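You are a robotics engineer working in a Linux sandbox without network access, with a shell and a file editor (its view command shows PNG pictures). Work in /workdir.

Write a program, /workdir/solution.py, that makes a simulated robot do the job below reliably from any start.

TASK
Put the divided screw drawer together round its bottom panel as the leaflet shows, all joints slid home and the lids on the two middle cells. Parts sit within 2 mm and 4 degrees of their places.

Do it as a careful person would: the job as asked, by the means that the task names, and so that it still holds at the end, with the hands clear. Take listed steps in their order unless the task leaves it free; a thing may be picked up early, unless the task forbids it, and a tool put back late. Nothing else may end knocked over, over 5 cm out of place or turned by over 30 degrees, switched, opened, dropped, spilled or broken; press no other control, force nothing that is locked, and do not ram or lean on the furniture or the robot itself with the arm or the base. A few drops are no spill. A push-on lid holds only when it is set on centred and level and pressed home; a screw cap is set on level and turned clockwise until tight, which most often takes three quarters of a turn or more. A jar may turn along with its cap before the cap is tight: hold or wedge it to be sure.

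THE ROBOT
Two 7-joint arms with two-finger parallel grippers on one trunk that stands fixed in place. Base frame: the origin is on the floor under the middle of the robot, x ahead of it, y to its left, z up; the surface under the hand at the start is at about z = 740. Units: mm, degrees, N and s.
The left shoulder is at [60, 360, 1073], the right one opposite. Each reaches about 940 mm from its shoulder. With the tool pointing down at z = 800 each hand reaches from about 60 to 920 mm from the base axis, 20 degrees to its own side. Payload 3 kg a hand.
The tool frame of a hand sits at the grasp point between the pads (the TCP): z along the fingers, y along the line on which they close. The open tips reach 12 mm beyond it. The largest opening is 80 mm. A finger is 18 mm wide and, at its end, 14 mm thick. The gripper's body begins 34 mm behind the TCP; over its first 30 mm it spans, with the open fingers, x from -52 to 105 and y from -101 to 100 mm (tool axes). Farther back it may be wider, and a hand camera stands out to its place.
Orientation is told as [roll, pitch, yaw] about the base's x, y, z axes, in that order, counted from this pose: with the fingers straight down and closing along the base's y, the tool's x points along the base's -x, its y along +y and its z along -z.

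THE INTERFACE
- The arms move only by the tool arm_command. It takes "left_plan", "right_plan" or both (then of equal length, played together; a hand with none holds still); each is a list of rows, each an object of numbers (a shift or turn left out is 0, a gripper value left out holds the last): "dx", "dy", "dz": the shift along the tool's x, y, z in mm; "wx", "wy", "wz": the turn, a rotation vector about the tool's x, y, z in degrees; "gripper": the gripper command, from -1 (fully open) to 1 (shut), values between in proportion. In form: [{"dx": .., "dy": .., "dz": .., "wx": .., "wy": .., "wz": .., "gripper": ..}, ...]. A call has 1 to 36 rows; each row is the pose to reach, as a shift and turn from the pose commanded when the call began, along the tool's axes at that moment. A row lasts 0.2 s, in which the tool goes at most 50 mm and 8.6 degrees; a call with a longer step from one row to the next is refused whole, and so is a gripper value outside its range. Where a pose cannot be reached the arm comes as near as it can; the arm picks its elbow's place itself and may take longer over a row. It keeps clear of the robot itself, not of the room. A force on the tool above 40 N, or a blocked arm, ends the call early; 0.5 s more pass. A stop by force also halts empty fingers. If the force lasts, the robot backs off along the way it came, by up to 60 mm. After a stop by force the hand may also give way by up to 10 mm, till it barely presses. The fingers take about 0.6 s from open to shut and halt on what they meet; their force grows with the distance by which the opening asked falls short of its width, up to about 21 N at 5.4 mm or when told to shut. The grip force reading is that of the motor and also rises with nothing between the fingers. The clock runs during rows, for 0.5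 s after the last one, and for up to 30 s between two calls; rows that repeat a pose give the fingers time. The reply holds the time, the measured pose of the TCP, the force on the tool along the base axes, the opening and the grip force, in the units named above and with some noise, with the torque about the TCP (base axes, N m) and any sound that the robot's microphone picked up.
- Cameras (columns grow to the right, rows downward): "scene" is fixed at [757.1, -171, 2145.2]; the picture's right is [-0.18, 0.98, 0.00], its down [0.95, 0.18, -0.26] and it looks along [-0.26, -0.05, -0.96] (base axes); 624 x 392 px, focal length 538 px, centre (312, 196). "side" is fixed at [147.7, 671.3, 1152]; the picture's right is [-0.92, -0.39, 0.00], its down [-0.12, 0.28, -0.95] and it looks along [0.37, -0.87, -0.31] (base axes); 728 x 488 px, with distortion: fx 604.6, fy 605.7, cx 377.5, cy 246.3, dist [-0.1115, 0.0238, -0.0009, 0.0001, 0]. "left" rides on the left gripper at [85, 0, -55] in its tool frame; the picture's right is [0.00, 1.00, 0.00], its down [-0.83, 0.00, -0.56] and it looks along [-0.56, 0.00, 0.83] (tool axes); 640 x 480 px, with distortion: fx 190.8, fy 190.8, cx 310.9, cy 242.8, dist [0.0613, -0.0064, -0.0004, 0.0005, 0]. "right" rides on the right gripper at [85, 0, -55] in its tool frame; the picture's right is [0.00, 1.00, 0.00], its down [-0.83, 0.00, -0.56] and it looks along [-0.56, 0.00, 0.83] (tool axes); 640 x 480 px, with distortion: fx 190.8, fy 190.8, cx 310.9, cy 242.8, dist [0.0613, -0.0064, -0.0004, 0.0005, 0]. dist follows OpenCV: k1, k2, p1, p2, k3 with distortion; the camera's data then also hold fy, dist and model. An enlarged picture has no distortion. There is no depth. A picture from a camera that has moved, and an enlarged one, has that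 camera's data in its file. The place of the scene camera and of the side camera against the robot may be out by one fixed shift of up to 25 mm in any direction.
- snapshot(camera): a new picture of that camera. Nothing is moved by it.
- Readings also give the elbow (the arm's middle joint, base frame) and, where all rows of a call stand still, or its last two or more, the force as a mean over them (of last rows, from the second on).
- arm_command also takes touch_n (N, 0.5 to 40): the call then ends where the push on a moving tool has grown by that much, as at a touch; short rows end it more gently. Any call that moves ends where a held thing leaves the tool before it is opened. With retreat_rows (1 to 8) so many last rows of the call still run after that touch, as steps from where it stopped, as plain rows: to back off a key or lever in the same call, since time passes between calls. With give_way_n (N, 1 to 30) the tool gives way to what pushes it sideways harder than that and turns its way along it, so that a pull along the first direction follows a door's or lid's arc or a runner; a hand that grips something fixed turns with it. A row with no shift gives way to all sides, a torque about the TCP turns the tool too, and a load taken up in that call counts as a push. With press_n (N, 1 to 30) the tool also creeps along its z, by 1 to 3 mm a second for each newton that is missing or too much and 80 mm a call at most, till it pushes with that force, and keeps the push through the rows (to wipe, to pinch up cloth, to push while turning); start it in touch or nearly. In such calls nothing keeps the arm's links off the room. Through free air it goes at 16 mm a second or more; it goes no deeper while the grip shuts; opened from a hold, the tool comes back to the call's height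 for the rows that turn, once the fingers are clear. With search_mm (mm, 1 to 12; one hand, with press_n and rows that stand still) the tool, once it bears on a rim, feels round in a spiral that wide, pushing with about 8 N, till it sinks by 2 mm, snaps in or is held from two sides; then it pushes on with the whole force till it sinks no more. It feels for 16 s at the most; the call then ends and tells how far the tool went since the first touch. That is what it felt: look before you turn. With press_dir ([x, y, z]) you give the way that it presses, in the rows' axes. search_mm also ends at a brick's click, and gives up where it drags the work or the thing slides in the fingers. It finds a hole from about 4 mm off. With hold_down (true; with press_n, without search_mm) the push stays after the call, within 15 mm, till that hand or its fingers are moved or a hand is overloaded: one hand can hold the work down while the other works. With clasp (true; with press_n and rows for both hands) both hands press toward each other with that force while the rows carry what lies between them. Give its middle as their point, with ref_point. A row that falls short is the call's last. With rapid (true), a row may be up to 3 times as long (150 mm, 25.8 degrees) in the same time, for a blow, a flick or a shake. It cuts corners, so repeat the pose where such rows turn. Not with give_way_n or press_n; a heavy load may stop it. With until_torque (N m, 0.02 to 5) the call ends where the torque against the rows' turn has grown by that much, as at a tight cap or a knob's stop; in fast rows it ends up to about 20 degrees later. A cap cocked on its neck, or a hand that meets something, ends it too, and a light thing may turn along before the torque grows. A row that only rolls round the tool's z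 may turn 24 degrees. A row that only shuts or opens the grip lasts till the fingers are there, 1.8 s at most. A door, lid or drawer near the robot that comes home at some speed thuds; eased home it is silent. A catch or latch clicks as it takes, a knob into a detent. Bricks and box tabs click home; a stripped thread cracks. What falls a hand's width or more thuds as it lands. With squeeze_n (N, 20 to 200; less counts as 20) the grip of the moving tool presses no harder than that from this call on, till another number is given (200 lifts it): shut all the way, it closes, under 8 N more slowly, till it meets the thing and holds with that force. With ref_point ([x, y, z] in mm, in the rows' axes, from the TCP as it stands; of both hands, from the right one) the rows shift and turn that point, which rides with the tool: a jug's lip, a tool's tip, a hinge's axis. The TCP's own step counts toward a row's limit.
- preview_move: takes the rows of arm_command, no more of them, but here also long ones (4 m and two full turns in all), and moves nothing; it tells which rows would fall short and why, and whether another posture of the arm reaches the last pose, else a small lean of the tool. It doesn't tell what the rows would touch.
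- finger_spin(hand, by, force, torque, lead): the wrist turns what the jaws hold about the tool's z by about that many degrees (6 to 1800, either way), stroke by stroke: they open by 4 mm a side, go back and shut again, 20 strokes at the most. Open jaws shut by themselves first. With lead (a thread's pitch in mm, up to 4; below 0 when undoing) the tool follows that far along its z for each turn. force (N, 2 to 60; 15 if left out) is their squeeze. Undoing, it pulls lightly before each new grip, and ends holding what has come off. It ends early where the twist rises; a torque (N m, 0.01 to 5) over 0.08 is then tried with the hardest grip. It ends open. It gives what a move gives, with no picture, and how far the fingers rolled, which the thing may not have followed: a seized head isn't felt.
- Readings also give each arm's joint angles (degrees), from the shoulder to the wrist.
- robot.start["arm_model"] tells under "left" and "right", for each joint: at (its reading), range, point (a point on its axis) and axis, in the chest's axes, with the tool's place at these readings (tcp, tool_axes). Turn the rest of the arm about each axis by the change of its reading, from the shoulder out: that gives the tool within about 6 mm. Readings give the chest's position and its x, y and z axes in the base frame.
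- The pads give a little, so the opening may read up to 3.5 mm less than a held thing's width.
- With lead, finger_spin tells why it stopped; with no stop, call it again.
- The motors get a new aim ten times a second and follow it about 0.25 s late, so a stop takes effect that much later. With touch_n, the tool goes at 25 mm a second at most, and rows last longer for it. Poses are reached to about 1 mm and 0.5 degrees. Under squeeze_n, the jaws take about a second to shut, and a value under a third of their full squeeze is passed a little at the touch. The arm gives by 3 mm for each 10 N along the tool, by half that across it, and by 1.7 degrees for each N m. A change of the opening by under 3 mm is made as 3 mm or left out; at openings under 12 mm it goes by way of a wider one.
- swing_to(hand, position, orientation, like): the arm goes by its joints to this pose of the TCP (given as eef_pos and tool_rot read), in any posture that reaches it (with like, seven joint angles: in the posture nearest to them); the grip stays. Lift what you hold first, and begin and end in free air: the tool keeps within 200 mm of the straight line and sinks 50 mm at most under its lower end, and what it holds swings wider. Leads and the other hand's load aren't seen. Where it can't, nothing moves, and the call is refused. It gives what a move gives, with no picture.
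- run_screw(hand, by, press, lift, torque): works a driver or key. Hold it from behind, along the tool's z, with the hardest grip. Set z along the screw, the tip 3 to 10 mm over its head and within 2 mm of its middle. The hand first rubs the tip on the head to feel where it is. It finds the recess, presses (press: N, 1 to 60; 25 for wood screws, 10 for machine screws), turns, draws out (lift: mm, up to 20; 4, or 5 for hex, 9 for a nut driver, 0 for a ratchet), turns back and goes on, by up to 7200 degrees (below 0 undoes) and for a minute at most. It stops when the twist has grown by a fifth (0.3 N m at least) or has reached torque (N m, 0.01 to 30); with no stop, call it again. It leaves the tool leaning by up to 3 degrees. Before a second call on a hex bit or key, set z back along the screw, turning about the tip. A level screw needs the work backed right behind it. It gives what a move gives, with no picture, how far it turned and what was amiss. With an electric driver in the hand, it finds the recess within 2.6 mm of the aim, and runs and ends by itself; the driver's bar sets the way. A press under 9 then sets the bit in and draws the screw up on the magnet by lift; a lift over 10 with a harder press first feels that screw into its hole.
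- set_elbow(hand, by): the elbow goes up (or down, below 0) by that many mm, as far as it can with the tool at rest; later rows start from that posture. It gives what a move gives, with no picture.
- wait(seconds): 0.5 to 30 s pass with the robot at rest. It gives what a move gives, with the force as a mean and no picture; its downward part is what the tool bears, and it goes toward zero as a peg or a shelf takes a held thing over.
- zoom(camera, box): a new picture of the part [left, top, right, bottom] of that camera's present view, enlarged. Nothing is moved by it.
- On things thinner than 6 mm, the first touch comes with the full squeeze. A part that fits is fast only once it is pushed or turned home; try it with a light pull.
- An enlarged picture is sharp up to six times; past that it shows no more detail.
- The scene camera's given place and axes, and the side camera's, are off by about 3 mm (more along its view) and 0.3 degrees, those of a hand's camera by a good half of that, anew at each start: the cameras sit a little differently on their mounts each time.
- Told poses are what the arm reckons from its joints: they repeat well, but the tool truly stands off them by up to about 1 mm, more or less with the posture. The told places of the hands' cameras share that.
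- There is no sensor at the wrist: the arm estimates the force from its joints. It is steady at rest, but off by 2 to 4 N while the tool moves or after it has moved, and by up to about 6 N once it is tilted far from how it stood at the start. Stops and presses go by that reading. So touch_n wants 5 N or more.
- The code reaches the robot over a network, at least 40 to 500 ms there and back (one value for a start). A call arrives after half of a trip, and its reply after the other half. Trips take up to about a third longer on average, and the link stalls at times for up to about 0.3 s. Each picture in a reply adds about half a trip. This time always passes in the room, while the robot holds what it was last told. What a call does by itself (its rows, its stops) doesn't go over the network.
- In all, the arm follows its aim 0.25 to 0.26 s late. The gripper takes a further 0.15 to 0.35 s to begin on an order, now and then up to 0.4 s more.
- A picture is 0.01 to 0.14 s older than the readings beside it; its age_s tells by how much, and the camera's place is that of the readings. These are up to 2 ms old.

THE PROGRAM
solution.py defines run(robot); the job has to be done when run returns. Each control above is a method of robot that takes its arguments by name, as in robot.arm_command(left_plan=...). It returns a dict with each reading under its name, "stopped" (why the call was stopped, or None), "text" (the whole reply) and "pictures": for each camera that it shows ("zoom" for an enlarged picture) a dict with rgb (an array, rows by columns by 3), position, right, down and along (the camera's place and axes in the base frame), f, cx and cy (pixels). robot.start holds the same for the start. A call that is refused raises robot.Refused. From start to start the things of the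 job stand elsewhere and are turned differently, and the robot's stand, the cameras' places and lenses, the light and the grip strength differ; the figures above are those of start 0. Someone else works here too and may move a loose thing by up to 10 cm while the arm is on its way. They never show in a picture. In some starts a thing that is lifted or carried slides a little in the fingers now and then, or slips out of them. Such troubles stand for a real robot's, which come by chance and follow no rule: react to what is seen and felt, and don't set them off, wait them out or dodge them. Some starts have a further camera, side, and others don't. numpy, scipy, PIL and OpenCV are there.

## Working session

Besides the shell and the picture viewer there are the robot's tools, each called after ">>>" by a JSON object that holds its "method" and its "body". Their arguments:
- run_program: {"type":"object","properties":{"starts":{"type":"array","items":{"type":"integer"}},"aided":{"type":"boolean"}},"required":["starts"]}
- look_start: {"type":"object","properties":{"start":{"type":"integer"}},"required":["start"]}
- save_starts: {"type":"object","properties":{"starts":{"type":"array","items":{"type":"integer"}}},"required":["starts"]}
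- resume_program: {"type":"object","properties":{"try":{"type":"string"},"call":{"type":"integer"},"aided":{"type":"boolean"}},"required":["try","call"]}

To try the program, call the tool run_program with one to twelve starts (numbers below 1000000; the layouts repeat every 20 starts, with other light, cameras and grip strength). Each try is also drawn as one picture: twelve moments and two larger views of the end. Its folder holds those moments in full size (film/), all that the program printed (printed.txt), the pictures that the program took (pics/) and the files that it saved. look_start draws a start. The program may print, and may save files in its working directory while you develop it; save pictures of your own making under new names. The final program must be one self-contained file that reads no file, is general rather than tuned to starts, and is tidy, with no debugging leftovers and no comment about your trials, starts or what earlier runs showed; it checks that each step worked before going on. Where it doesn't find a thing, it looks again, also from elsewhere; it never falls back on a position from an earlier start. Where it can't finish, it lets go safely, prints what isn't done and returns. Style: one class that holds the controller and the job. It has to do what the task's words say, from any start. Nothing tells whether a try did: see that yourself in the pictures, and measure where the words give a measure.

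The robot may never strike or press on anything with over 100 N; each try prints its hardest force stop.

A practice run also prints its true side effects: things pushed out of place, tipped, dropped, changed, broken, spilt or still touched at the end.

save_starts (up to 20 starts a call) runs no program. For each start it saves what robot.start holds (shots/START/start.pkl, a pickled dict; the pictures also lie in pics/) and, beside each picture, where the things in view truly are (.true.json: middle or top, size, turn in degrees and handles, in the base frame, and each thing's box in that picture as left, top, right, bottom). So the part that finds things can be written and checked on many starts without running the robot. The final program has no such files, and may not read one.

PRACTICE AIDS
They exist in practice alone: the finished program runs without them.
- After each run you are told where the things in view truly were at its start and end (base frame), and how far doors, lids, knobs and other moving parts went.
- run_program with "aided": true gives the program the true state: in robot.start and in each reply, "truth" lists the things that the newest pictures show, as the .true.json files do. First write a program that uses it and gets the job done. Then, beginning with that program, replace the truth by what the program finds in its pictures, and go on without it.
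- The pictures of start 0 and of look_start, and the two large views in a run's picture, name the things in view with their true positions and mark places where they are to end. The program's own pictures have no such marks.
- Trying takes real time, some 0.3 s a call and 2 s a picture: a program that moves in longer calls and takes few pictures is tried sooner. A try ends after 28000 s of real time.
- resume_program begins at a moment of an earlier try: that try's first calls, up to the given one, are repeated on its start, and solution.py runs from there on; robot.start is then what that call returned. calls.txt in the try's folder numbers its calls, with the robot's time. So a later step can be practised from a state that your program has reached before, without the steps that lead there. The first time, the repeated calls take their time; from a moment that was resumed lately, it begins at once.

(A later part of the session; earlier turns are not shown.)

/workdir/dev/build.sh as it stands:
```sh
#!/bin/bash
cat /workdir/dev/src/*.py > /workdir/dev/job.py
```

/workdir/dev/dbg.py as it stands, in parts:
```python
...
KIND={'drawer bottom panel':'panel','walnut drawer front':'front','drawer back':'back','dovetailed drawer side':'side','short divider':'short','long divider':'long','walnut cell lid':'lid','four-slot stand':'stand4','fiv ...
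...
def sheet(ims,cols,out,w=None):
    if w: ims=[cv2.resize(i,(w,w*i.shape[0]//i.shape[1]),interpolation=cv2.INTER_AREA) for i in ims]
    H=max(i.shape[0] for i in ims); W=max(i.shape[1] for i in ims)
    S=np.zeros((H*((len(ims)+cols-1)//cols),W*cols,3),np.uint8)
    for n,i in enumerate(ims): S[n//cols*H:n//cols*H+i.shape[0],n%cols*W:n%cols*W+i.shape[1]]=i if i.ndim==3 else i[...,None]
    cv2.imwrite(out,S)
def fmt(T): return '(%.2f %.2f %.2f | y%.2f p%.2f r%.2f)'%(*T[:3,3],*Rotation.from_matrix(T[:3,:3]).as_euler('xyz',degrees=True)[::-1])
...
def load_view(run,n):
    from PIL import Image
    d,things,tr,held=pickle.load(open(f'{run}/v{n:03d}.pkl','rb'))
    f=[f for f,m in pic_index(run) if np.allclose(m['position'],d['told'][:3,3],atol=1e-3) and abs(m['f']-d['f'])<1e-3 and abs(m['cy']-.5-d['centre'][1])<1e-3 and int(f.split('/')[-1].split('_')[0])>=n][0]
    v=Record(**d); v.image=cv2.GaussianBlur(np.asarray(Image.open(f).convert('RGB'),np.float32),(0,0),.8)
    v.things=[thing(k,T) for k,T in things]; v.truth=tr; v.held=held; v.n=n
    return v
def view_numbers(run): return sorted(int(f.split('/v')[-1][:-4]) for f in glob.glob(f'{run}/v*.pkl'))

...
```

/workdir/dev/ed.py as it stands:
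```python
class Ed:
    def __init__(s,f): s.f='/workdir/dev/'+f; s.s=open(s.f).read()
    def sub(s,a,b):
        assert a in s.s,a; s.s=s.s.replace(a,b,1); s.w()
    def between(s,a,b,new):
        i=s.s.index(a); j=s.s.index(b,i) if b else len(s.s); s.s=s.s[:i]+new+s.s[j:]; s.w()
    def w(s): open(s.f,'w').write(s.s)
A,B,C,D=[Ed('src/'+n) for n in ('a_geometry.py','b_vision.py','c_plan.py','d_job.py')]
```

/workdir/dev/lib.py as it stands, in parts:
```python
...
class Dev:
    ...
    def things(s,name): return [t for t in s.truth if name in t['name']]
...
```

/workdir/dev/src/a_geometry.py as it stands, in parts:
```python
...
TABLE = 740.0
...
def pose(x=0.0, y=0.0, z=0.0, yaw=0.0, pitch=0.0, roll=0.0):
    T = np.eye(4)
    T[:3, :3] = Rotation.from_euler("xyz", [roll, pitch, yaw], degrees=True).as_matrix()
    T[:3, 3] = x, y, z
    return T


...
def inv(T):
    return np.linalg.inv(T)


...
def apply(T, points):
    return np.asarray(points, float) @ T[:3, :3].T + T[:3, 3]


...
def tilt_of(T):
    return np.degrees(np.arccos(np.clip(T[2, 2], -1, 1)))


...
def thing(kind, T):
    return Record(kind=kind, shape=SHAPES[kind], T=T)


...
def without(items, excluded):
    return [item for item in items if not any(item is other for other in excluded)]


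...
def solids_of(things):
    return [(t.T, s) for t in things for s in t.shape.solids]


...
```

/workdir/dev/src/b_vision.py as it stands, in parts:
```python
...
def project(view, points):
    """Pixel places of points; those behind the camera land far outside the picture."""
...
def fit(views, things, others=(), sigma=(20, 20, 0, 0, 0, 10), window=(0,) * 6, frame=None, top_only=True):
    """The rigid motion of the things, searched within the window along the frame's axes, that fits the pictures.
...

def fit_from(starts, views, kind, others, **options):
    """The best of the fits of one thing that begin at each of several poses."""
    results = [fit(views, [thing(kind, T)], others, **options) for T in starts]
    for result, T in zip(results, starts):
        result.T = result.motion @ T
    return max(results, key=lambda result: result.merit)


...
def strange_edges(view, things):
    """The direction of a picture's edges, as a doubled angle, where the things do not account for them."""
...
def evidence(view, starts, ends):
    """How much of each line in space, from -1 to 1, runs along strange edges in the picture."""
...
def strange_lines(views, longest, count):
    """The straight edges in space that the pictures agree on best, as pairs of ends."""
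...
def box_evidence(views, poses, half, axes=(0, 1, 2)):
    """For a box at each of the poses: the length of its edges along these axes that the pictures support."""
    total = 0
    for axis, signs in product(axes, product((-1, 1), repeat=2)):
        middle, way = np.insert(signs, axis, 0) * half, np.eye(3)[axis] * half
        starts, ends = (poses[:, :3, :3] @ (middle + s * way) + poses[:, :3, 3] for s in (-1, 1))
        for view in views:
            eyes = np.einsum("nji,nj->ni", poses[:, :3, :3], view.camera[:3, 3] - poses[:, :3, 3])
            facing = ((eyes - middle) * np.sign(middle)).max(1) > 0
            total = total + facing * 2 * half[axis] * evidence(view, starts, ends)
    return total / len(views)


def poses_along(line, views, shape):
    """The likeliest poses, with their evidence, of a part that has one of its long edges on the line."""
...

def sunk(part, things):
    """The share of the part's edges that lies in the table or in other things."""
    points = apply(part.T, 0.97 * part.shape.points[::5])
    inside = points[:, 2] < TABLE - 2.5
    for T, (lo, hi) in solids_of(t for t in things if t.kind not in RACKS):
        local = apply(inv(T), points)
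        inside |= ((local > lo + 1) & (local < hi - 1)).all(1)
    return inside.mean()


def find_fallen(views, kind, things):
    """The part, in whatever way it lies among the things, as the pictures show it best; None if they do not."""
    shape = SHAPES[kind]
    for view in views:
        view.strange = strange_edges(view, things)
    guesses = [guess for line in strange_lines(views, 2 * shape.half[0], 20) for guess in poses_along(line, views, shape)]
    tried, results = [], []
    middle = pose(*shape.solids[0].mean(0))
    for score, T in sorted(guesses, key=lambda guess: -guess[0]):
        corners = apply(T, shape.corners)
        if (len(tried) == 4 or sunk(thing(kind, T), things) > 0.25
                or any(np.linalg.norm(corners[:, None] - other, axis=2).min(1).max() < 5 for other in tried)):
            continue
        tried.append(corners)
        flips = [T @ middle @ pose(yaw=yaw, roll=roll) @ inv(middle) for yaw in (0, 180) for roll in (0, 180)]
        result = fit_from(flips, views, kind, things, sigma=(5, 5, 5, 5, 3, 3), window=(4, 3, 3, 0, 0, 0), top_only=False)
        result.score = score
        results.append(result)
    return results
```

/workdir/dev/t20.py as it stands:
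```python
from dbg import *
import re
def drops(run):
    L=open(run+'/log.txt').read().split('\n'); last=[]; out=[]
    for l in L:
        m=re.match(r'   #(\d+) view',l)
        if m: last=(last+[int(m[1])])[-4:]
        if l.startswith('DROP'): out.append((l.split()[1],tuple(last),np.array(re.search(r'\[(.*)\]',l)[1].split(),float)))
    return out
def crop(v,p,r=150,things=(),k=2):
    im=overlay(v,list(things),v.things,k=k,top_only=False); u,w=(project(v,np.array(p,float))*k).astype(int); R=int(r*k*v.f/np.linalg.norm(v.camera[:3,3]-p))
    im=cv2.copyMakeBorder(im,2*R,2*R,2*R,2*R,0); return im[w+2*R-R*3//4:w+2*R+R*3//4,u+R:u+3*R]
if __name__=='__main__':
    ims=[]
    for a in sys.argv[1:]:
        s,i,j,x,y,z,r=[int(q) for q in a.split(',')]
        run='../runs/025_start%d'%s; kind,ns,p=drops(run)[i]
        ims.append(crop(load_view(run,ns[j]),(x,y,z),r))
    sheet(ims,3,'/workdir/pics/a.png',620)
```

View /workdir/pics/a.png

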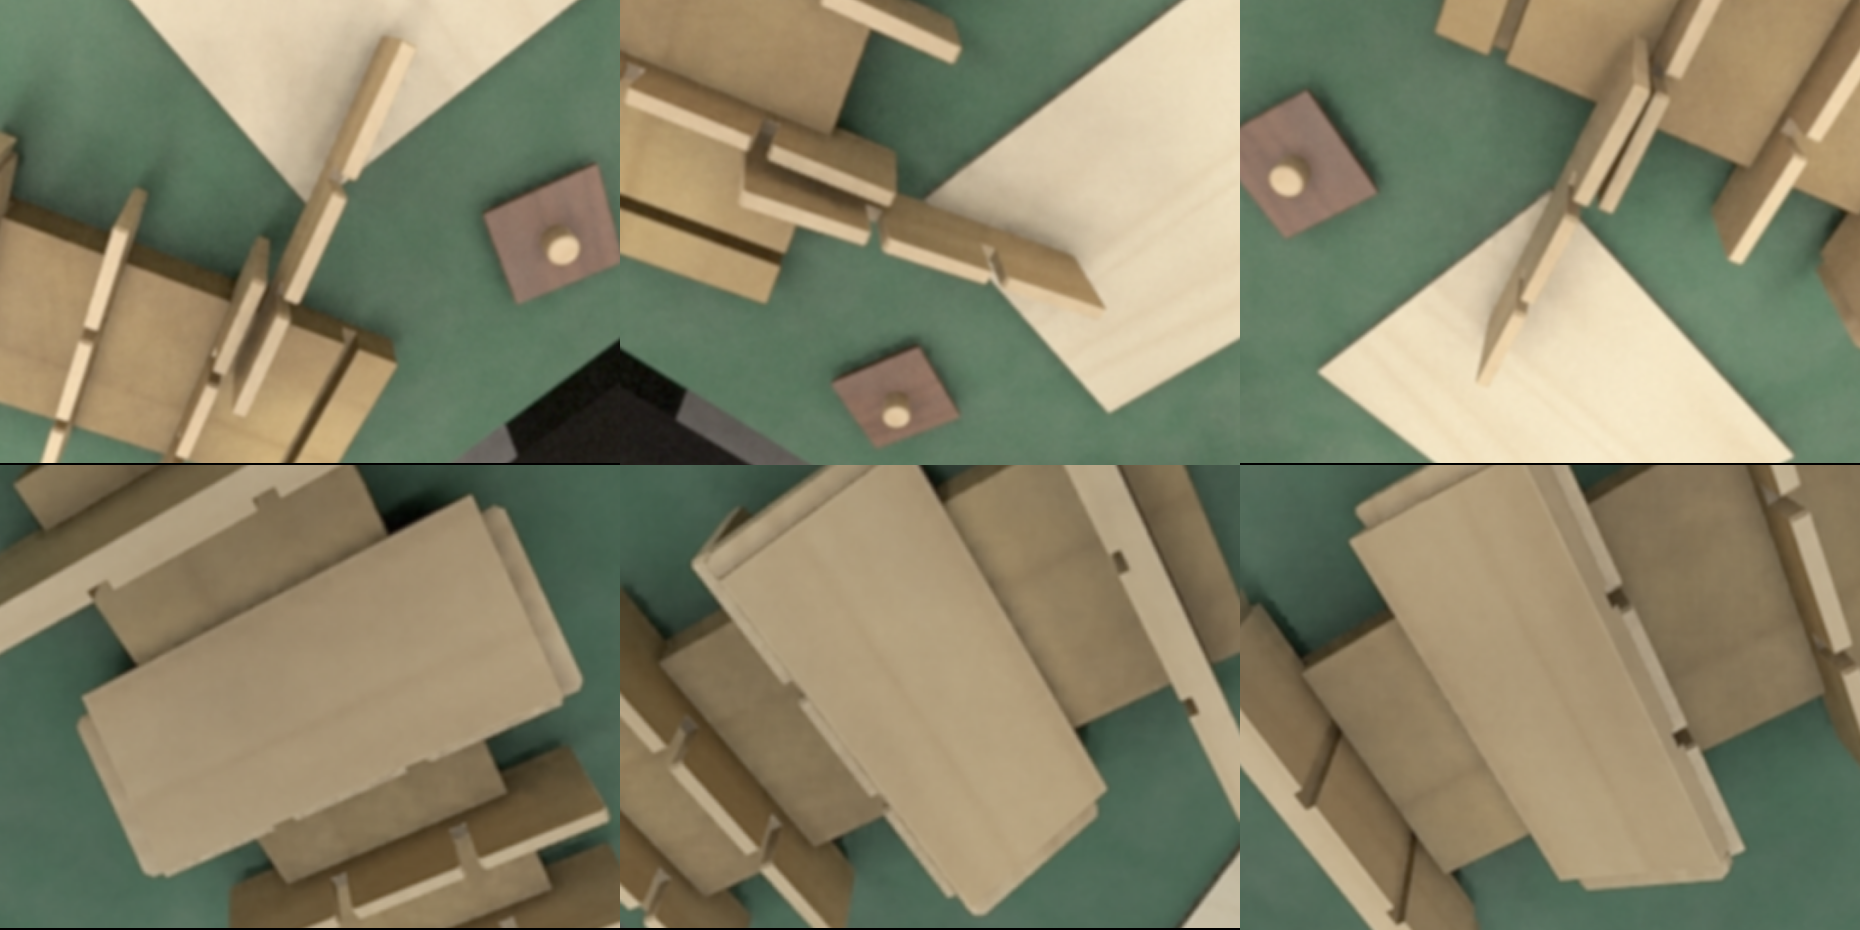

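```bash
cd /workdir/dev && export OMP_NUM_THREADS=1 MALLOC_MMAP_THRESHOLD_=1000000000 MALLOC_TRIM_THRESHOLD_=1000000000 && python - <<'EOF'
from ed import *
B.between('def sunk(part','','''def sunk(part, things):
    """The share of the part that lies in the table or in other things."""
    lo, hi = part.shape.solids[0]
    points = apply(part.T, lo + (hi - lo) * np.array(list(product(np.linspace(0.1, 0.9, 5), repeat=3))))
    inside = points[:, 2] < TABLE
    for T, (lo, hi) in solids_of(things):
        inside |= ((apply(inv(T), points) > lo) & (apply(inv(T), points) < hi)).all(1)
    return inside.mean()


def find_fallen(views, part, things):
    """The pose in which the pictures show the part among the things; None if they do not. A board is taken to have
    rolled in its fall, but not to have swapped its ends."""
    for view in views:
        view.strange = strange_edges(view, things)
    lines = strange_lines(views, 2 * part.shape.half[0], 24)
    guesses = sorted((guess for line in lines for guess in poses_along(line, views, part.shape)), key=lambda g: -g[0])
    middle, tried, results = pose(*part.shape.solids[0].mean(0)), [], []
    for _, T in guesses:
        corners = apply(T, part.shape.corners)
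        if (len(results) == 6 or sunk(thing(part.kind, T), things) > 0.45
                or any(np.linalg.norm(corners[:, None] - other, axis=2).min(1).max() < 7 for other in tried)):
            continue
        flips = [T @ middle @ pose(yaw=180 * (T[:3, 0] @ part.T[:3, 0] < 0), roll=roll) @ inv(middle) for roll in (0, 180)]
        results.append(fit_from(flips, views, part.kind, things, lambda fit: fit.seen * (fit.support - 0.5),
                                sigma=(5, 5, 5, 5, 3, 3), window=(4, 3, 3, 0, 0, 0), top_only=False))
        tried += [corners, apply(results[-1].T, part.shape.corners)]
    return results
''')
B.sub('def fit_from(starts, views, kind, others, **options):','def fit_from(starts, views, kind, others, worth=lambda result: result.merit, **options):')
B.sub('''    return max(results, key=lambda result: result.merit)''','''    return max(results, key=worth)''')
B.sub('''2 * half[axis] * evidence(view, starts, ends)''','''2 * half[axis] * (evidence(view, starts, ends) - 0.15)''')
EOF
bash build.sh; cat > t21.py <<'EOF'
from t20 import *
import time
for s in sys.argv[1:]:
  run='../runs/025_start'+s.split(':')[0]
  for i,(kind,ns,p) in enumerate(drops(run)):
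    if ':' in s and i!=int(s.split(':')[1]): continue
    vs=[load_view(run,n) for n in ns]; th=vs[0].things
    prev=load_view(run,max(n for n in view_numbers(run) if n<ns[0]))
    part=[t for t in prev.things if t.kind==kind and not any(np.allclose(t.T,o.T) for o in th)][0]
    t0=time.time()
    for t in th:
        if np.linalg.norm(t.T[:2,3]-p[:2])<260:
            r=fit(vs,[t],without(th,[t]),sigma=(5,5,0.5,2*(t.shape.half[1]<10),0,3),window=(4,3,0,0,0,0))
            if r.support>.6: t.T=r.motion@t.T
    res=find_fallen(vs,part,th); res.sort(key=lambda r:-r.seen*(r.support-.5))
    tr=[t for v in vs for t in v.truth if KIND.get(t['name'])==kind]
    t=min(tr,key=lambda t:np.linalg.norm(t['centre']-res[0].T[:3,3]))
    b=res[0]; oth=[r for r in res if np.linalg.norm((r.T-b.T)[:3,3])>3 or abs(r.T[2,2]-b.T[2,2])>.2]
    print(s,i,kind,'%.1fs'%(time.time()-t0),'sup %.2f n%d sunk %.2f'%(b.support,b.seen,sunk(thing(kind,b.T),th)),'err',(b.T[:3,3]-t['centre']).round(1),'tilt %.0f/%d'%(tilt_of(b.T),t['tilt']),'r%.0f'%Rotation.from_matrix(b.T[:3,:3]).as_euler('xyz',degrees=True)[0],'next',' '.join('%.2f/%d'%(r.support,r.seen) for r in oth[:2]))
EOF
(python t21.py 40 41 44 > /tmp/a1 &) ; python t21.py 45 46 48 > /tmp/a2; sleep 25; cat /tmp/a1 /tmp/a2
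```

```text
40 0 back 11.5s sup 0.90 n2479 sunk 0.00 err [ 2.4  1.1 -0. ] tilt 6/6 r-1 next 0.61/1588 0.59/1456
40 1 short 8.6s sup 0.65 n533 sunk 0.00 err [-245.2 -101.2  -14.1] tilt 45/0 r45 next 0.39/424 0.39/501
40 2 side 10.3s sup 0.83 n2004 sunk 0.00 err [0.  0.4 0.3] tilt 86/86 r-86 next 
40 3 lid 5.6s sup 0.89 n748 sunk 0.00 err [-0.3  1.2  0.1] tilt 0/0 r0 next 0.53/956 0.51/901
40 4 long 7.6s sup 0.91 n1630 sunk 0.00 err [ 2.3  1.8 -0.3] tilt 2/2 r-0 next 
41 0 front 9.5s sup 0.88 n1835 sunk 0.00 err [ 1.8  1.4 -0.3] tilt 90/90 r-90 next 
41 1 side 8.9s sup 0.56 n1950 sunk 0.19 err [ -1.4   0.2 -10.7] tilt 78/60 r-78 next 0.54/1628 0.53/1718
41 2 short 6.0s sup 0.86 n1327 sunk 0.24 err [0.2 0.6 0.1] tilt 0/0 r0 next 0.63/1307 0.55/1372
41 3 long 7.0s sup 0.88 n1725 sunk 0.00 err [ 2.1  1.7 -0.4] tilt 90/90 r90 next 0.41/1436 0.17/1045
41 4 lid 5.3s sup 0.88 n726 sunk 0.00 err [ 1.8  1.4 -0.2] tilt 0/0 r-0 next 
44 0 long 8.7s sup 0.86 n1953 sunk 0.00 err [-0.2  0.5  0.3] tilt 90/90 r90 next 
44 1 side 9.2s sup 0.81 n1805 sunk 0.12 err [-0.7 -0.8 -0.3] tilt 4/4 r-4 next 0.61/1798 0.35/1683
44 2 short 8.1s sup 0.85 n1326 sunk 0.12 err [-1.1  0.4 -0.1] tilt 90/90 r90 next 0.55/633 0.51/706
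44 3 front 11.1s sup 0.81 n2383 sunk 0.00 err [-0.9  0.2  0.4] tilt 4/4 r1 next 0.65/863 0.56/917
45 0 front 12.1s sup 0.81 n3062 sunk 0.06 err [ 2.   1.7 -0.2] tilt 30/31 r30 next 0.42/2784
45 1 side 9.3s sup 0.73 n1828 sunk 0.00 err [ 1.2  1.1 -0.2] tilt 90/90 r-90 next 0.26/1693 0.25/1788
45 2 short 6.8s sup 0.84 n1326 sunk 0.24 err [1.  1.4 0. ] tilt 0/0 r0 next 0.49/1396 0.48/870
45 3 lid 5.4s sup 0.88 n726 sunk 0.00 err [ 1.1  0.5 -0.2] tilt 0/0 r-0 next 0.62/264 0.47/354
46 0 back 7.9s sup 0.92 n1987 sunk 0.02 err [0.6 1.4 0.4] tilt 53/52 r-53 next 0.87/1948 0.76/1056
46 1 short 6.7s sup 0.84 n1311 sunk 0.00 err [0.4 0.3 0. ] tilt 8/8 r-0 next 0.59/1244 0.60/718
46 2 side 9.1s sup 0.76 n2279 sunk 0.07 err [0.1 0.6 0.4] tilt 32/33 r32 next 0.43/1429 0.42/1452
46 3 lid 4.9s sup 0.89 n726 sunk 0.00 err [0.4 1.5 0.2] tilt 0/0 r-0 next 
46 4 long 8.0s sup 0.85 n1774 sunk 0.00 err [0.1 1.6 0.2] tilt 90/90 r-90 next 0.40/2039
48 0 back 8.6s sup 0.88 n3110 sunk 0.03 err [ 0.9 -0.2 -0. ] tilt 30/31 r30 next 0.63/1270 0.62/1265
48 1 short 8.2s sup 0.91 n1485 sunk 0.00 err [0.2 0.6 0.2] tilt 90/90 r90 next 
48 2 side 9.0s sup 0.68 n2308 sunk 0.07 err [0.7 0.2 1.2] tilt 33/33 r33 next 0.43/743 0.42/669
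48 3 lid 6.9s sup 0.89 n726 sunk 0.00 err [ 0.4 -0.4  0. ] tilt 0/0 r0 next 
48 4 long 11.3s sup 0.86 n1730 sunk 0.00 err [ 1.  -0.2 -0.2] tilt 90/90 r90 next 
```

```bash
cd /workdir/dev && export OMP_NUM_THREADS=1 && cat > t22.py <<'EOF'
from t20 import *
ims=[]
for a in sys.argv[1:]:
    s,i,x,y,z=[int(q) for q in a.split(',')]
    run='../runs/025_start%d'%s; kind,ns,p=drops(run)[i]
    vs=[load_view(run,n) for n in ns]; th=vs[0].things
    for t in th:
        if np.linalg.norm(t.T[:2,3]-p[:2])<260:
            r=fit(vs,[t],without(th,[t]),sigma=(5,5,0.5,2*(t.shape.half[1]<10),0,3),window=(4,3,0,0,0,0))
            if r.support>.6: t.T=r.motion@t.T
    for v in vs: v.strange=strange_edges(v,th)
    L=strange_lines(vs,2*SHAPES[kind].half[0],24)
    for l in L:
        if np.linalg.norm(l.mean(0)-(x,y,z))<90: print(l.round().ravel(),[(round(sc),fmt(T)[:48]) for sc,T in poses_along(l,vs,SHAPES[kind])][:1])
    for v in vs[:2]:
        im=cv2.resize(np.clip(v.image*.4+np.abs(v.strange)[...,None]*200,0,255).astype(np.uint8),None,fx=2,fy=2)[...,::-1].copy()
        for l in L:
            a,b=(project(v,l)*2+1).astype(int); cv2.line(im,tuple(map(int,a)),tuple(map(int,b)),(0,0,255),1)
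        ims.append(im)
sheet(ims,2,'/workdir/pics/a.png',900)
EOF
python t22.py 40,1,410,-33,780 41,1,503,77,782
```

```text
[537.   1. 770. 538. 116. 769.] [(216, '(501.22 76.70 769.67 | y89.61 p0.17 r-80.00)')]
[476.  -6. 803. 529.  -6. 772.] [(1, '(523.72 24.51 752.60 | y179.23 p-30.02 r132.00)')]
[540. 128. 761. 539.  32. 761.] [(160, '(502.96 76.67 761.97 | y-91.14 p0.28 r98.00)')]
[537.   1. 766. 538.  90. 768.] [(205, '(501.56 78.52 763.39 | y89.20 p-1.65 r-88.00)')]
[538.   4. 770. 537.  89. 766.] [(174, '(500.87 76.61 765.31 | y90.12 p3.08 r-82.00)')]
[530. 161. 771. 479. 160. 803.] [(-11, '(509.79 130.88 760.19 | y1.17 p32.10 r134.00)')]
[541. 128. 763. 540.  32. 764.] [(117, '(503.84 79.99 762.36 | y89.29 p0.91 r-82.00)')]
[539. 129. 758. 540.  32. 764.] [(117, '(502.96 77.64 761.89 | y-89.69 p-3.73 r98.00)')]
[419. 130. 765. 417.  32. 762.] [(26, '(383.20 57.47 750.27 | y88.54 p-1.73 r-100.00)')]
[481.   1. 810. 531.   0. 781.] [(-2, '(524.12 23.31 752.40 | y-0.83 p30.08 r-132.00)')]
[420. 130. 766. 415.  30. 759.] [(19, '(382.14 59.15 748.43 | y87.23 p-3.90 r-100.00)')]
[538.   1. 770. 539. 116. 772.] [(193, '(502.03 76.02 771.86 | y89.22 p-0.87 r-80.00)')]
[539. 129. 758. 539.  32. 761.] [(168, '(502.48 78.20 761.67 | y-90.31 p-2.01 r96.00)')]
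[480.  -1. 807. 531.  -0. 780.] [(-13, '(533.43 23.55 747.26 | y0.97 p28.00 r-130.00)')]
[477.  -6. 802. 531.  -1. 780.] [(-23, '(539.64 -33.22 793.56 | y-174.66 p-22.46 r-56.00')]
[417. 129. 761. 421.  36. 769.] [(27, '(384.18 61.69 759.68 | y-87.39 p-5.03 r110.00)')]
[488.  -1. 802. 525.  -2. 778.] [(9, '(530.04 27.60 750.99 | y-1.51 p32.04 r-116.00)')]
[424. 132. 772. 414.  29. 757.] [(23, '(383.21 84.59 757.62 | y-95.33 p8.11 r110.00)')]
[528. 156. 779. 479. 156. 809.] [(-10, '(532.73 127.05 751.03 | y179.68 p-30.67 r-118.00')]
```

View /workdir/pics/a.png

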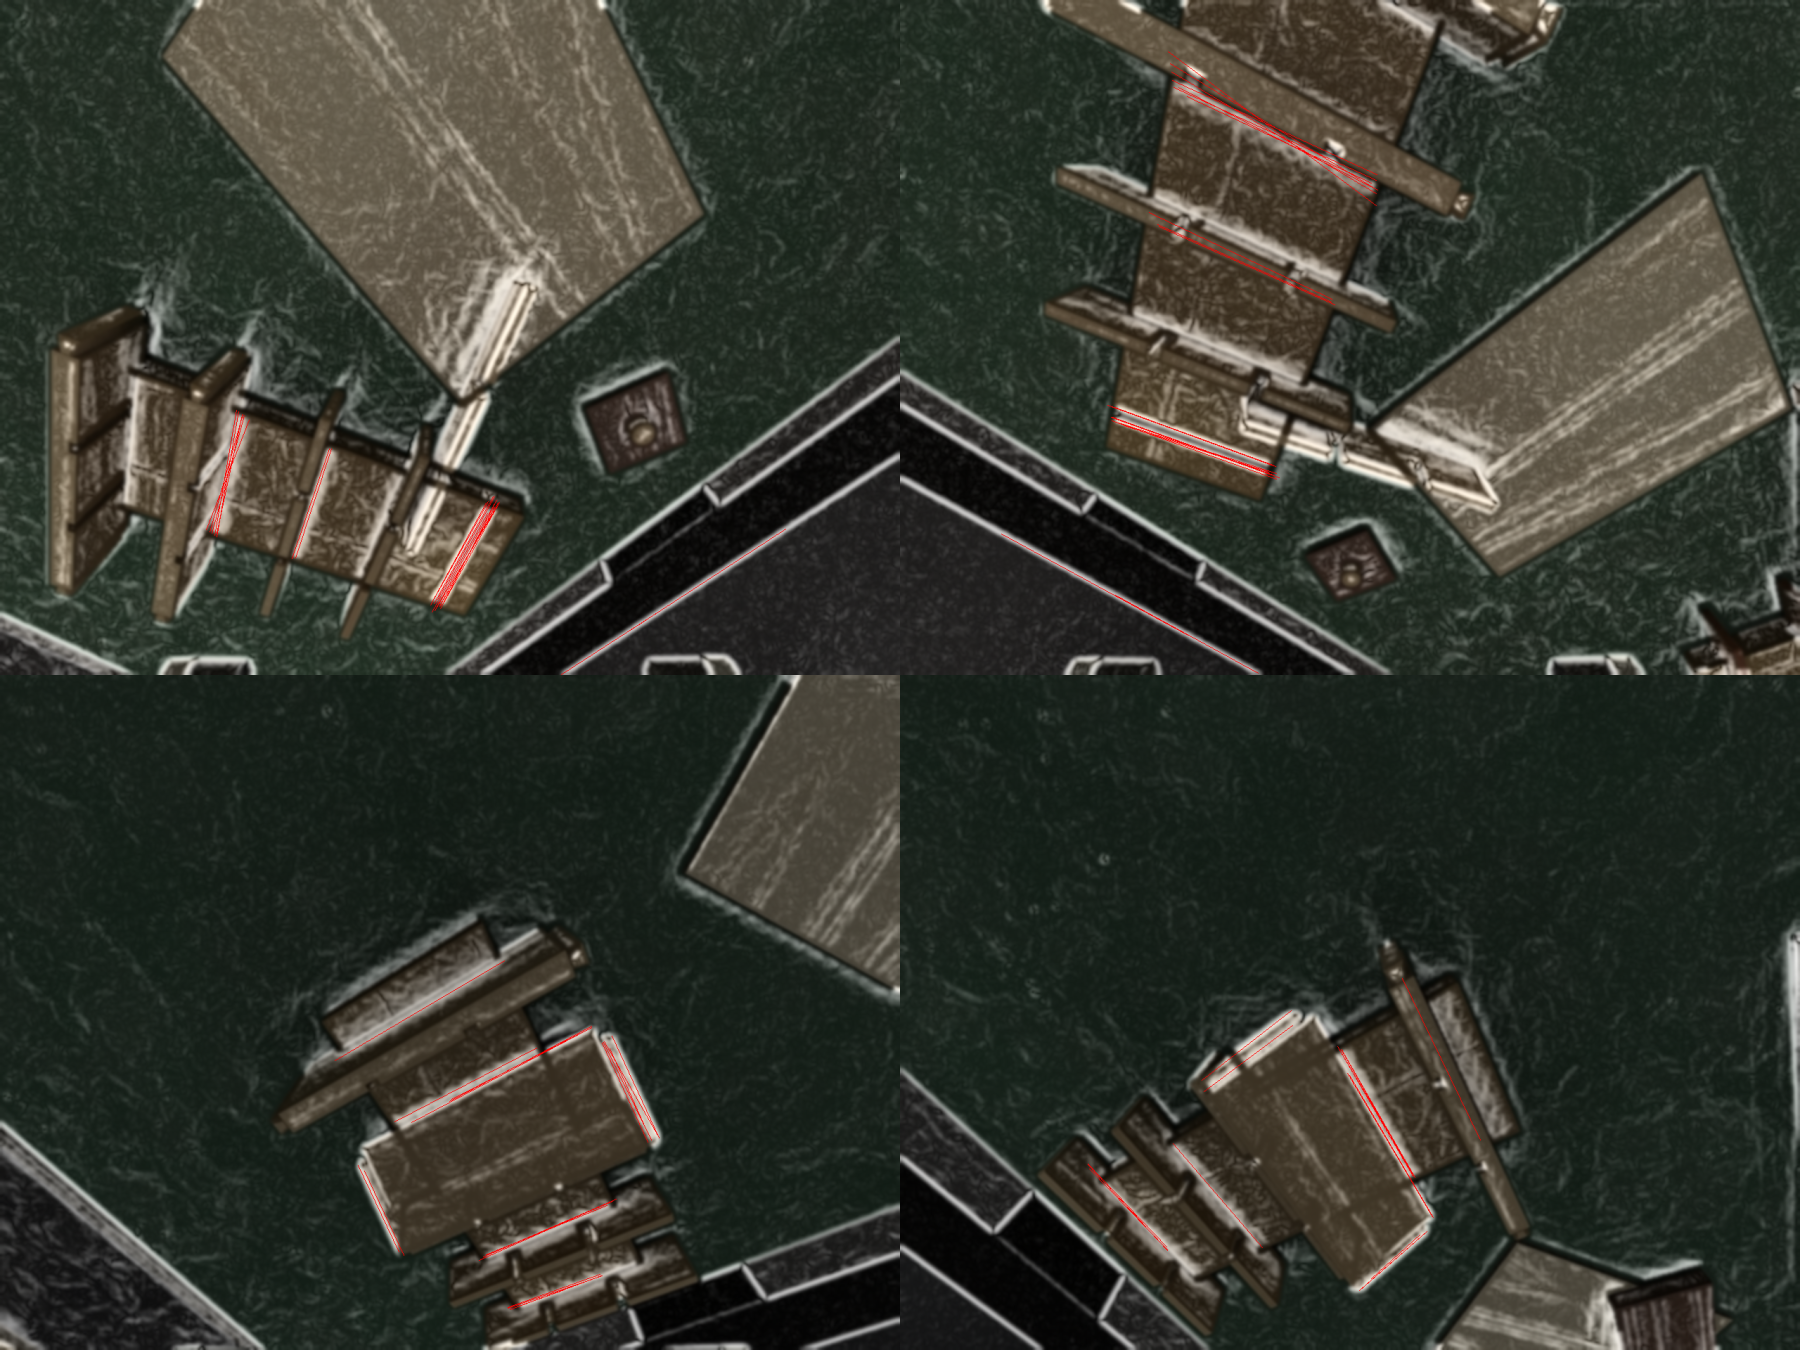

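```bash
cd /workdir/dev && wc -l src/*.py && cat src/a_geometry.py
```

```text
  215 src/a_geometry.py
  448 src/b_vision.py
  325 src/c_plan.py
  685 src/d_job.py
 1673 total
"""Puts the divided screw drawer together round its bottom panel.

All lengths are in mm and all angles in degrees. A pose is a 4 x 4 matrix. A board's own frame lies in its
middle: x along it, y through it towards the inside of the drawer, z up.
"""
from contextlib import suppress
from functools import cache
from itertools import permutations, product
from types import SimpleNamespace as Record

import cv2
import numpy as np
from scipy.spatial.transform import Rotation

TABLE = 740.0
SHOULDER = {"left": np.array([60.0, 360.0]), "right": np.array([60.0, -360.0])}
OTHER = {"left": "right", "right": "left"}


# ---------------------------------------------------------------- poses

def pose(x=0.0, y=0.0, z=0.0, yaw=0.0, pitch=0.0, roll=0.0):
    T = np.eye(4)
    T[:3, :3] = Rotation.from_euler("xyz", [roll, pitch, yaw], degrees=True).as_matrix()
    T[:3, 3] = x, y, z
    return T


DOWN = pose(pitch=180)


def to_pose(step):
    """The pose of a shift and a rotation vector."""
    T = pose(*step[:3])
    T[:3, :3] = Rotation.from_rotvec(np.array(step[3:], float), degrees=True).as_matrix()
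    return T


def to_step(T):
    return np.r_[T[:3, 3], Rotation.from_matrix(T[:3, :3]).as_rotvec(degrees=True)]


def inv(T):
    return np.linalg.inv(T)


def adjoint(T):
    """Carries a small step from the frame T into the frame in which T is given."""
    R = T[:3, :3]
    return np.block([[R, np.radians(np.cross(T[:3, 3], R.T).T)], [0 * R, R]])


def apply(T, points):
    return np.asarray(points, float) @ T[:3, :3].T + T[:3, 3]


def unit(v):
    return v / (np.linalg.norm(v, axis=-1, keepdims=True) + 1e-12)


def wrap(angle, period=360.0):
    return (angle + period / 2) % period - period / 2


def yaw_of(T):
    return np.degrees(np.arctan2(T[1, 0], T[0, 0]))


def tilt_of(T):
    return np.degrees(np.arccos(np.clip(T[2, 2], -1, 1)))


def levelled(T, z=None):
    return pose(T[0, 3], T[1, 3], T[2, 3] if z is None else z, yaw_of(T))


def raised(T, by):
    return pose(z=by) @ T


# ---------------------------------------------------------------- the parts' shapes

ROUNDING = 0.5


def prism_edges(outline, axis, low, high):
    """Convex edges of a counter-clockwise outline drawn out along an axis: both ends and both faces' normals."""
    def lift(q, h):
        return np.insert(np.asarray(q, float), axis, h)

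    ring = np.array(outline, float)
    way = unit(np.roll(ring, -1, 0) - ring)
    out = np.c_[way[:, 1], -way[:, 0]]
    edges = []
    for i, q in enumerate(ring):
        nxt = ring[(i + 1) % len(ring)]
        for h, sign in ((low, -1), (high, 1)):
            edges.append((lift(q, h), lift(nxt, h), lift((0, 0), sign), lift(out[i], 0)))
        if way[i - 1] @ out[i] > 0.3:
            edges.append((lift(q, low), lift(q, high), lift(out[i - 1], 0), lift(out[i], 0)))
    return edges


def notched(half_x, half_y, notches=()):
    """A rectangle with notches (middle, mouth, floor, depth) in its +y side."""
    ring = [(-half_x, -half_y), (half_x, -half_y), (half_x, half_y)]
    for x, mouth, floor, depth in sorted(notches, reverse=True):
        ring += [(x + mouth / 2, half_y), (x + floor / 2, half_y - depth),
                 (x - floor / 2, half_y - depth), (x - mouth / 2, half_y)]
    return ring + [(-half_x, half_y)]


def slotted(half_x, xs):
    """A divider's profile: chamfered corners, and slots from the upper edge to the middle."""
    end, flat = half_x, half_x - 1.3
    ring = [(-end, -21.7), (-flat, -23), (flat, -23), (end, -21.7), (end, 21.7), (flat, 23)]
    for x in sorted(xs, reverse=True):
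        ring += [(x + 4.4, 23), (x + 3.4, 22), (x + 3.4, 0), (x - 3.4, 0), (x - 3.4, 22), (x - 4.4, 23)]
    return np.array(ring + [(-flat, 23), (-end, 21.7)])


def make_shape(size, edges, solids=None, blur=0.15):
    """Points a millimetre apart on the edges, with their directions and faces, and boxes that hide things.
    The blur is how far from its edge a step in colour may show."""
    rows = []
    for a, b, n1, n2 in edges:
        length = np.linalg.norm(b - a)
        for s in np.linspace(0.8, length - 0.8, int(length)) if length > 2.5 else ():
            rows.append((a + (b - a) * s / length - ROUNDING * (n1 + n2) / (1 + n1 @ n2), (b - a) / length, n1, n2))
    points, along, n1, n2 = np.array(rows).transpose(1, 0, 2)
    half = np.array(size, float) / 2
    corners = np.array(list(product((-1, 1), repeat=3))) * half
    solids = [np.array(s, float) for s in solids or [(-half, half)]]
    return Record(half=half, corners=corners, points=points, along=along, n1=n1, n2=n2, solids=solids, blur=blur)


def make_shapes():
    def dados(*xs):
        return [(x, 6.8, 6.8, 3.4) for x in xs]

    def block(x, y, z):
        return make_shape((x, y, z), prism_edges(notched(x / 2, y / 2), 2, -z / 2, z / 2))

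    sockets = [(x, 7.7, 10.7, 7.3) for x in (-109, 109)]
    wall = make_shape((254, 16, 72), prism_edges(notched(127, 8, dados(-53, 0, 53) + sockets), 2, -36, 36))
    tongue = np.array([(76, -3.25), (83, -4.7), (83, 4.7), (76, 3.25)])
    side = make_shape((166, 12, 72), prism_edges(notched(76, 6, dados(-26.5, 26.5)), 2, -36, 36)
                      + prism_edges(tongue, 2, -27, 33) + prism_edges(-tongue, 2, -27, 33),
                      [((-76, -6, -36), (76, 6, 36)), ((-83, -3.3, -27), (83, 3.3, 33))])
    short = make_shape((159, 6, 46), prism_edges(slotted(79.5, (-26.5, 26.5)), 1, -3, 3))
    long = make_shape((212, 6, 46), prism_edges(-slotted(106, (-53, 0, 53)), 1, -3, 3))
    knob = 7.1 * np.exp(2j * np.pi * np.arange(12) / 12)
    lid = make_shape((52, 52, 25), prism_edges(notched(25.7, 25.7), 2, -5.5, -1.5)
                     + prism_edges(notched(23, 23), 2, -12.5, -5.5)
                     + [edge for k, edge in enumerate(prism_edges(np.c_[knob.real, knob.imag], 2, -2, 12.5)) if k % 3 < 2],
                     [((-25.7, -25.7, -5.5), (25.7, 25.7, -1.5)), ((-23, -23, -12.5), (23, 23, -5)),
                      ((-5.5, -5.5, -2), (5.5, 5.5, 12.5))], blur=0.35)
    return {"front": wall, "back": wall, "side": side, "short": short, "long": long, "lid": lid,
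            "panel": block(215, 162, 6), "stand4": block(100, 224, 24), "stand5": block(100, 282, 24)}


SHAPES = make_shapes()

# What the stands hold: kind, place across the stand, turn.
RACKS = {"stand4": [("long", -87, 0), ("long", -29, 0), ("front", 29, 0), ("back", 87, 180)],
         "stand5": [("short", -116, 0), ("short", -58, 0), ("short", 0, 0), ("side", 58, 180), ("side", 116, 180)]}
SLOT_FLOOR = 8.0


def thing(kind, T):
    return Record(kind=kind, shape=SHAPES[kind], T=T)


def rack(kind):
    """A stand at the origin with its boards."""
    return [thing(kind, pose(z=TABLE + 12))] + [
        thing(k, pose(0, y, TABLE + SLOT_FLOOR + SHAPES[k].half[2], turn)) for k, y, turn in RACKS[kind]]


def without(items, excluded):
    return [item for item in items if not any(item is other for other in excluded)]


def bottom_of(t):
    return apply(t.T, t.shape.corners)[:, 2].min()


def solids_of(things):
    return [(t.T, s) for t in things for s in t.shape.solids]


def hand_outline(tool, gap):
    """Boxes that cover what a hand's camera sees of its own hand."""
    g = gap / 2
    boxes = [((-55, -110, -100), (26, 110, -31))]
    for lo, hi in (((-11, g - 0.5, -13), (11, g + 16, 14)), ((-12, g + 3, -24), (12, g + 30, 2)),
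                   ((-14, g + 6, -40), (14, g + 42, -12))):
        boxes += [(lo, hi), ((lo[0], -hi[1], lo[2]), (hi[0], -lo[1], hi[2]))]
    return [(tool, np.array(b, float)) for b in boxes]


def border(lo, hi, z, spacing=10.0):
    """Points round a level rectangle."""
    xs, ys = (np.linspace(a, b, int(np.ceil((b - a) / spacing)) + 1) for a, b in zip(lo, hi))
    return np.array([(x, y, z) for x in xs for y in ys if x in xs[[0, -1]] or y in ys[[0, -1]]])


@cache
def hand_points(gap):
    """Points on the underside of a hand, in the tool's frame: its bar, its two cameras and its fingers."""
    fingers = [(x, side * (gap / 2 + y), z) for x, side in product((-9, 9), (-1, 1))
               for y, z in ((0, 12), (7, 12), (14, 12), (15, -9), (29, -24))]
    return np.concatenate([border((-21, -102), (21, 102), -34, 14), border((-53, -19), (-28, 19), -41, 14),
                           border((70, -14), (108, 14), -41, 14), fingers,
                           list(product((-32, 32), (-102, 102), (-85,)))])
```

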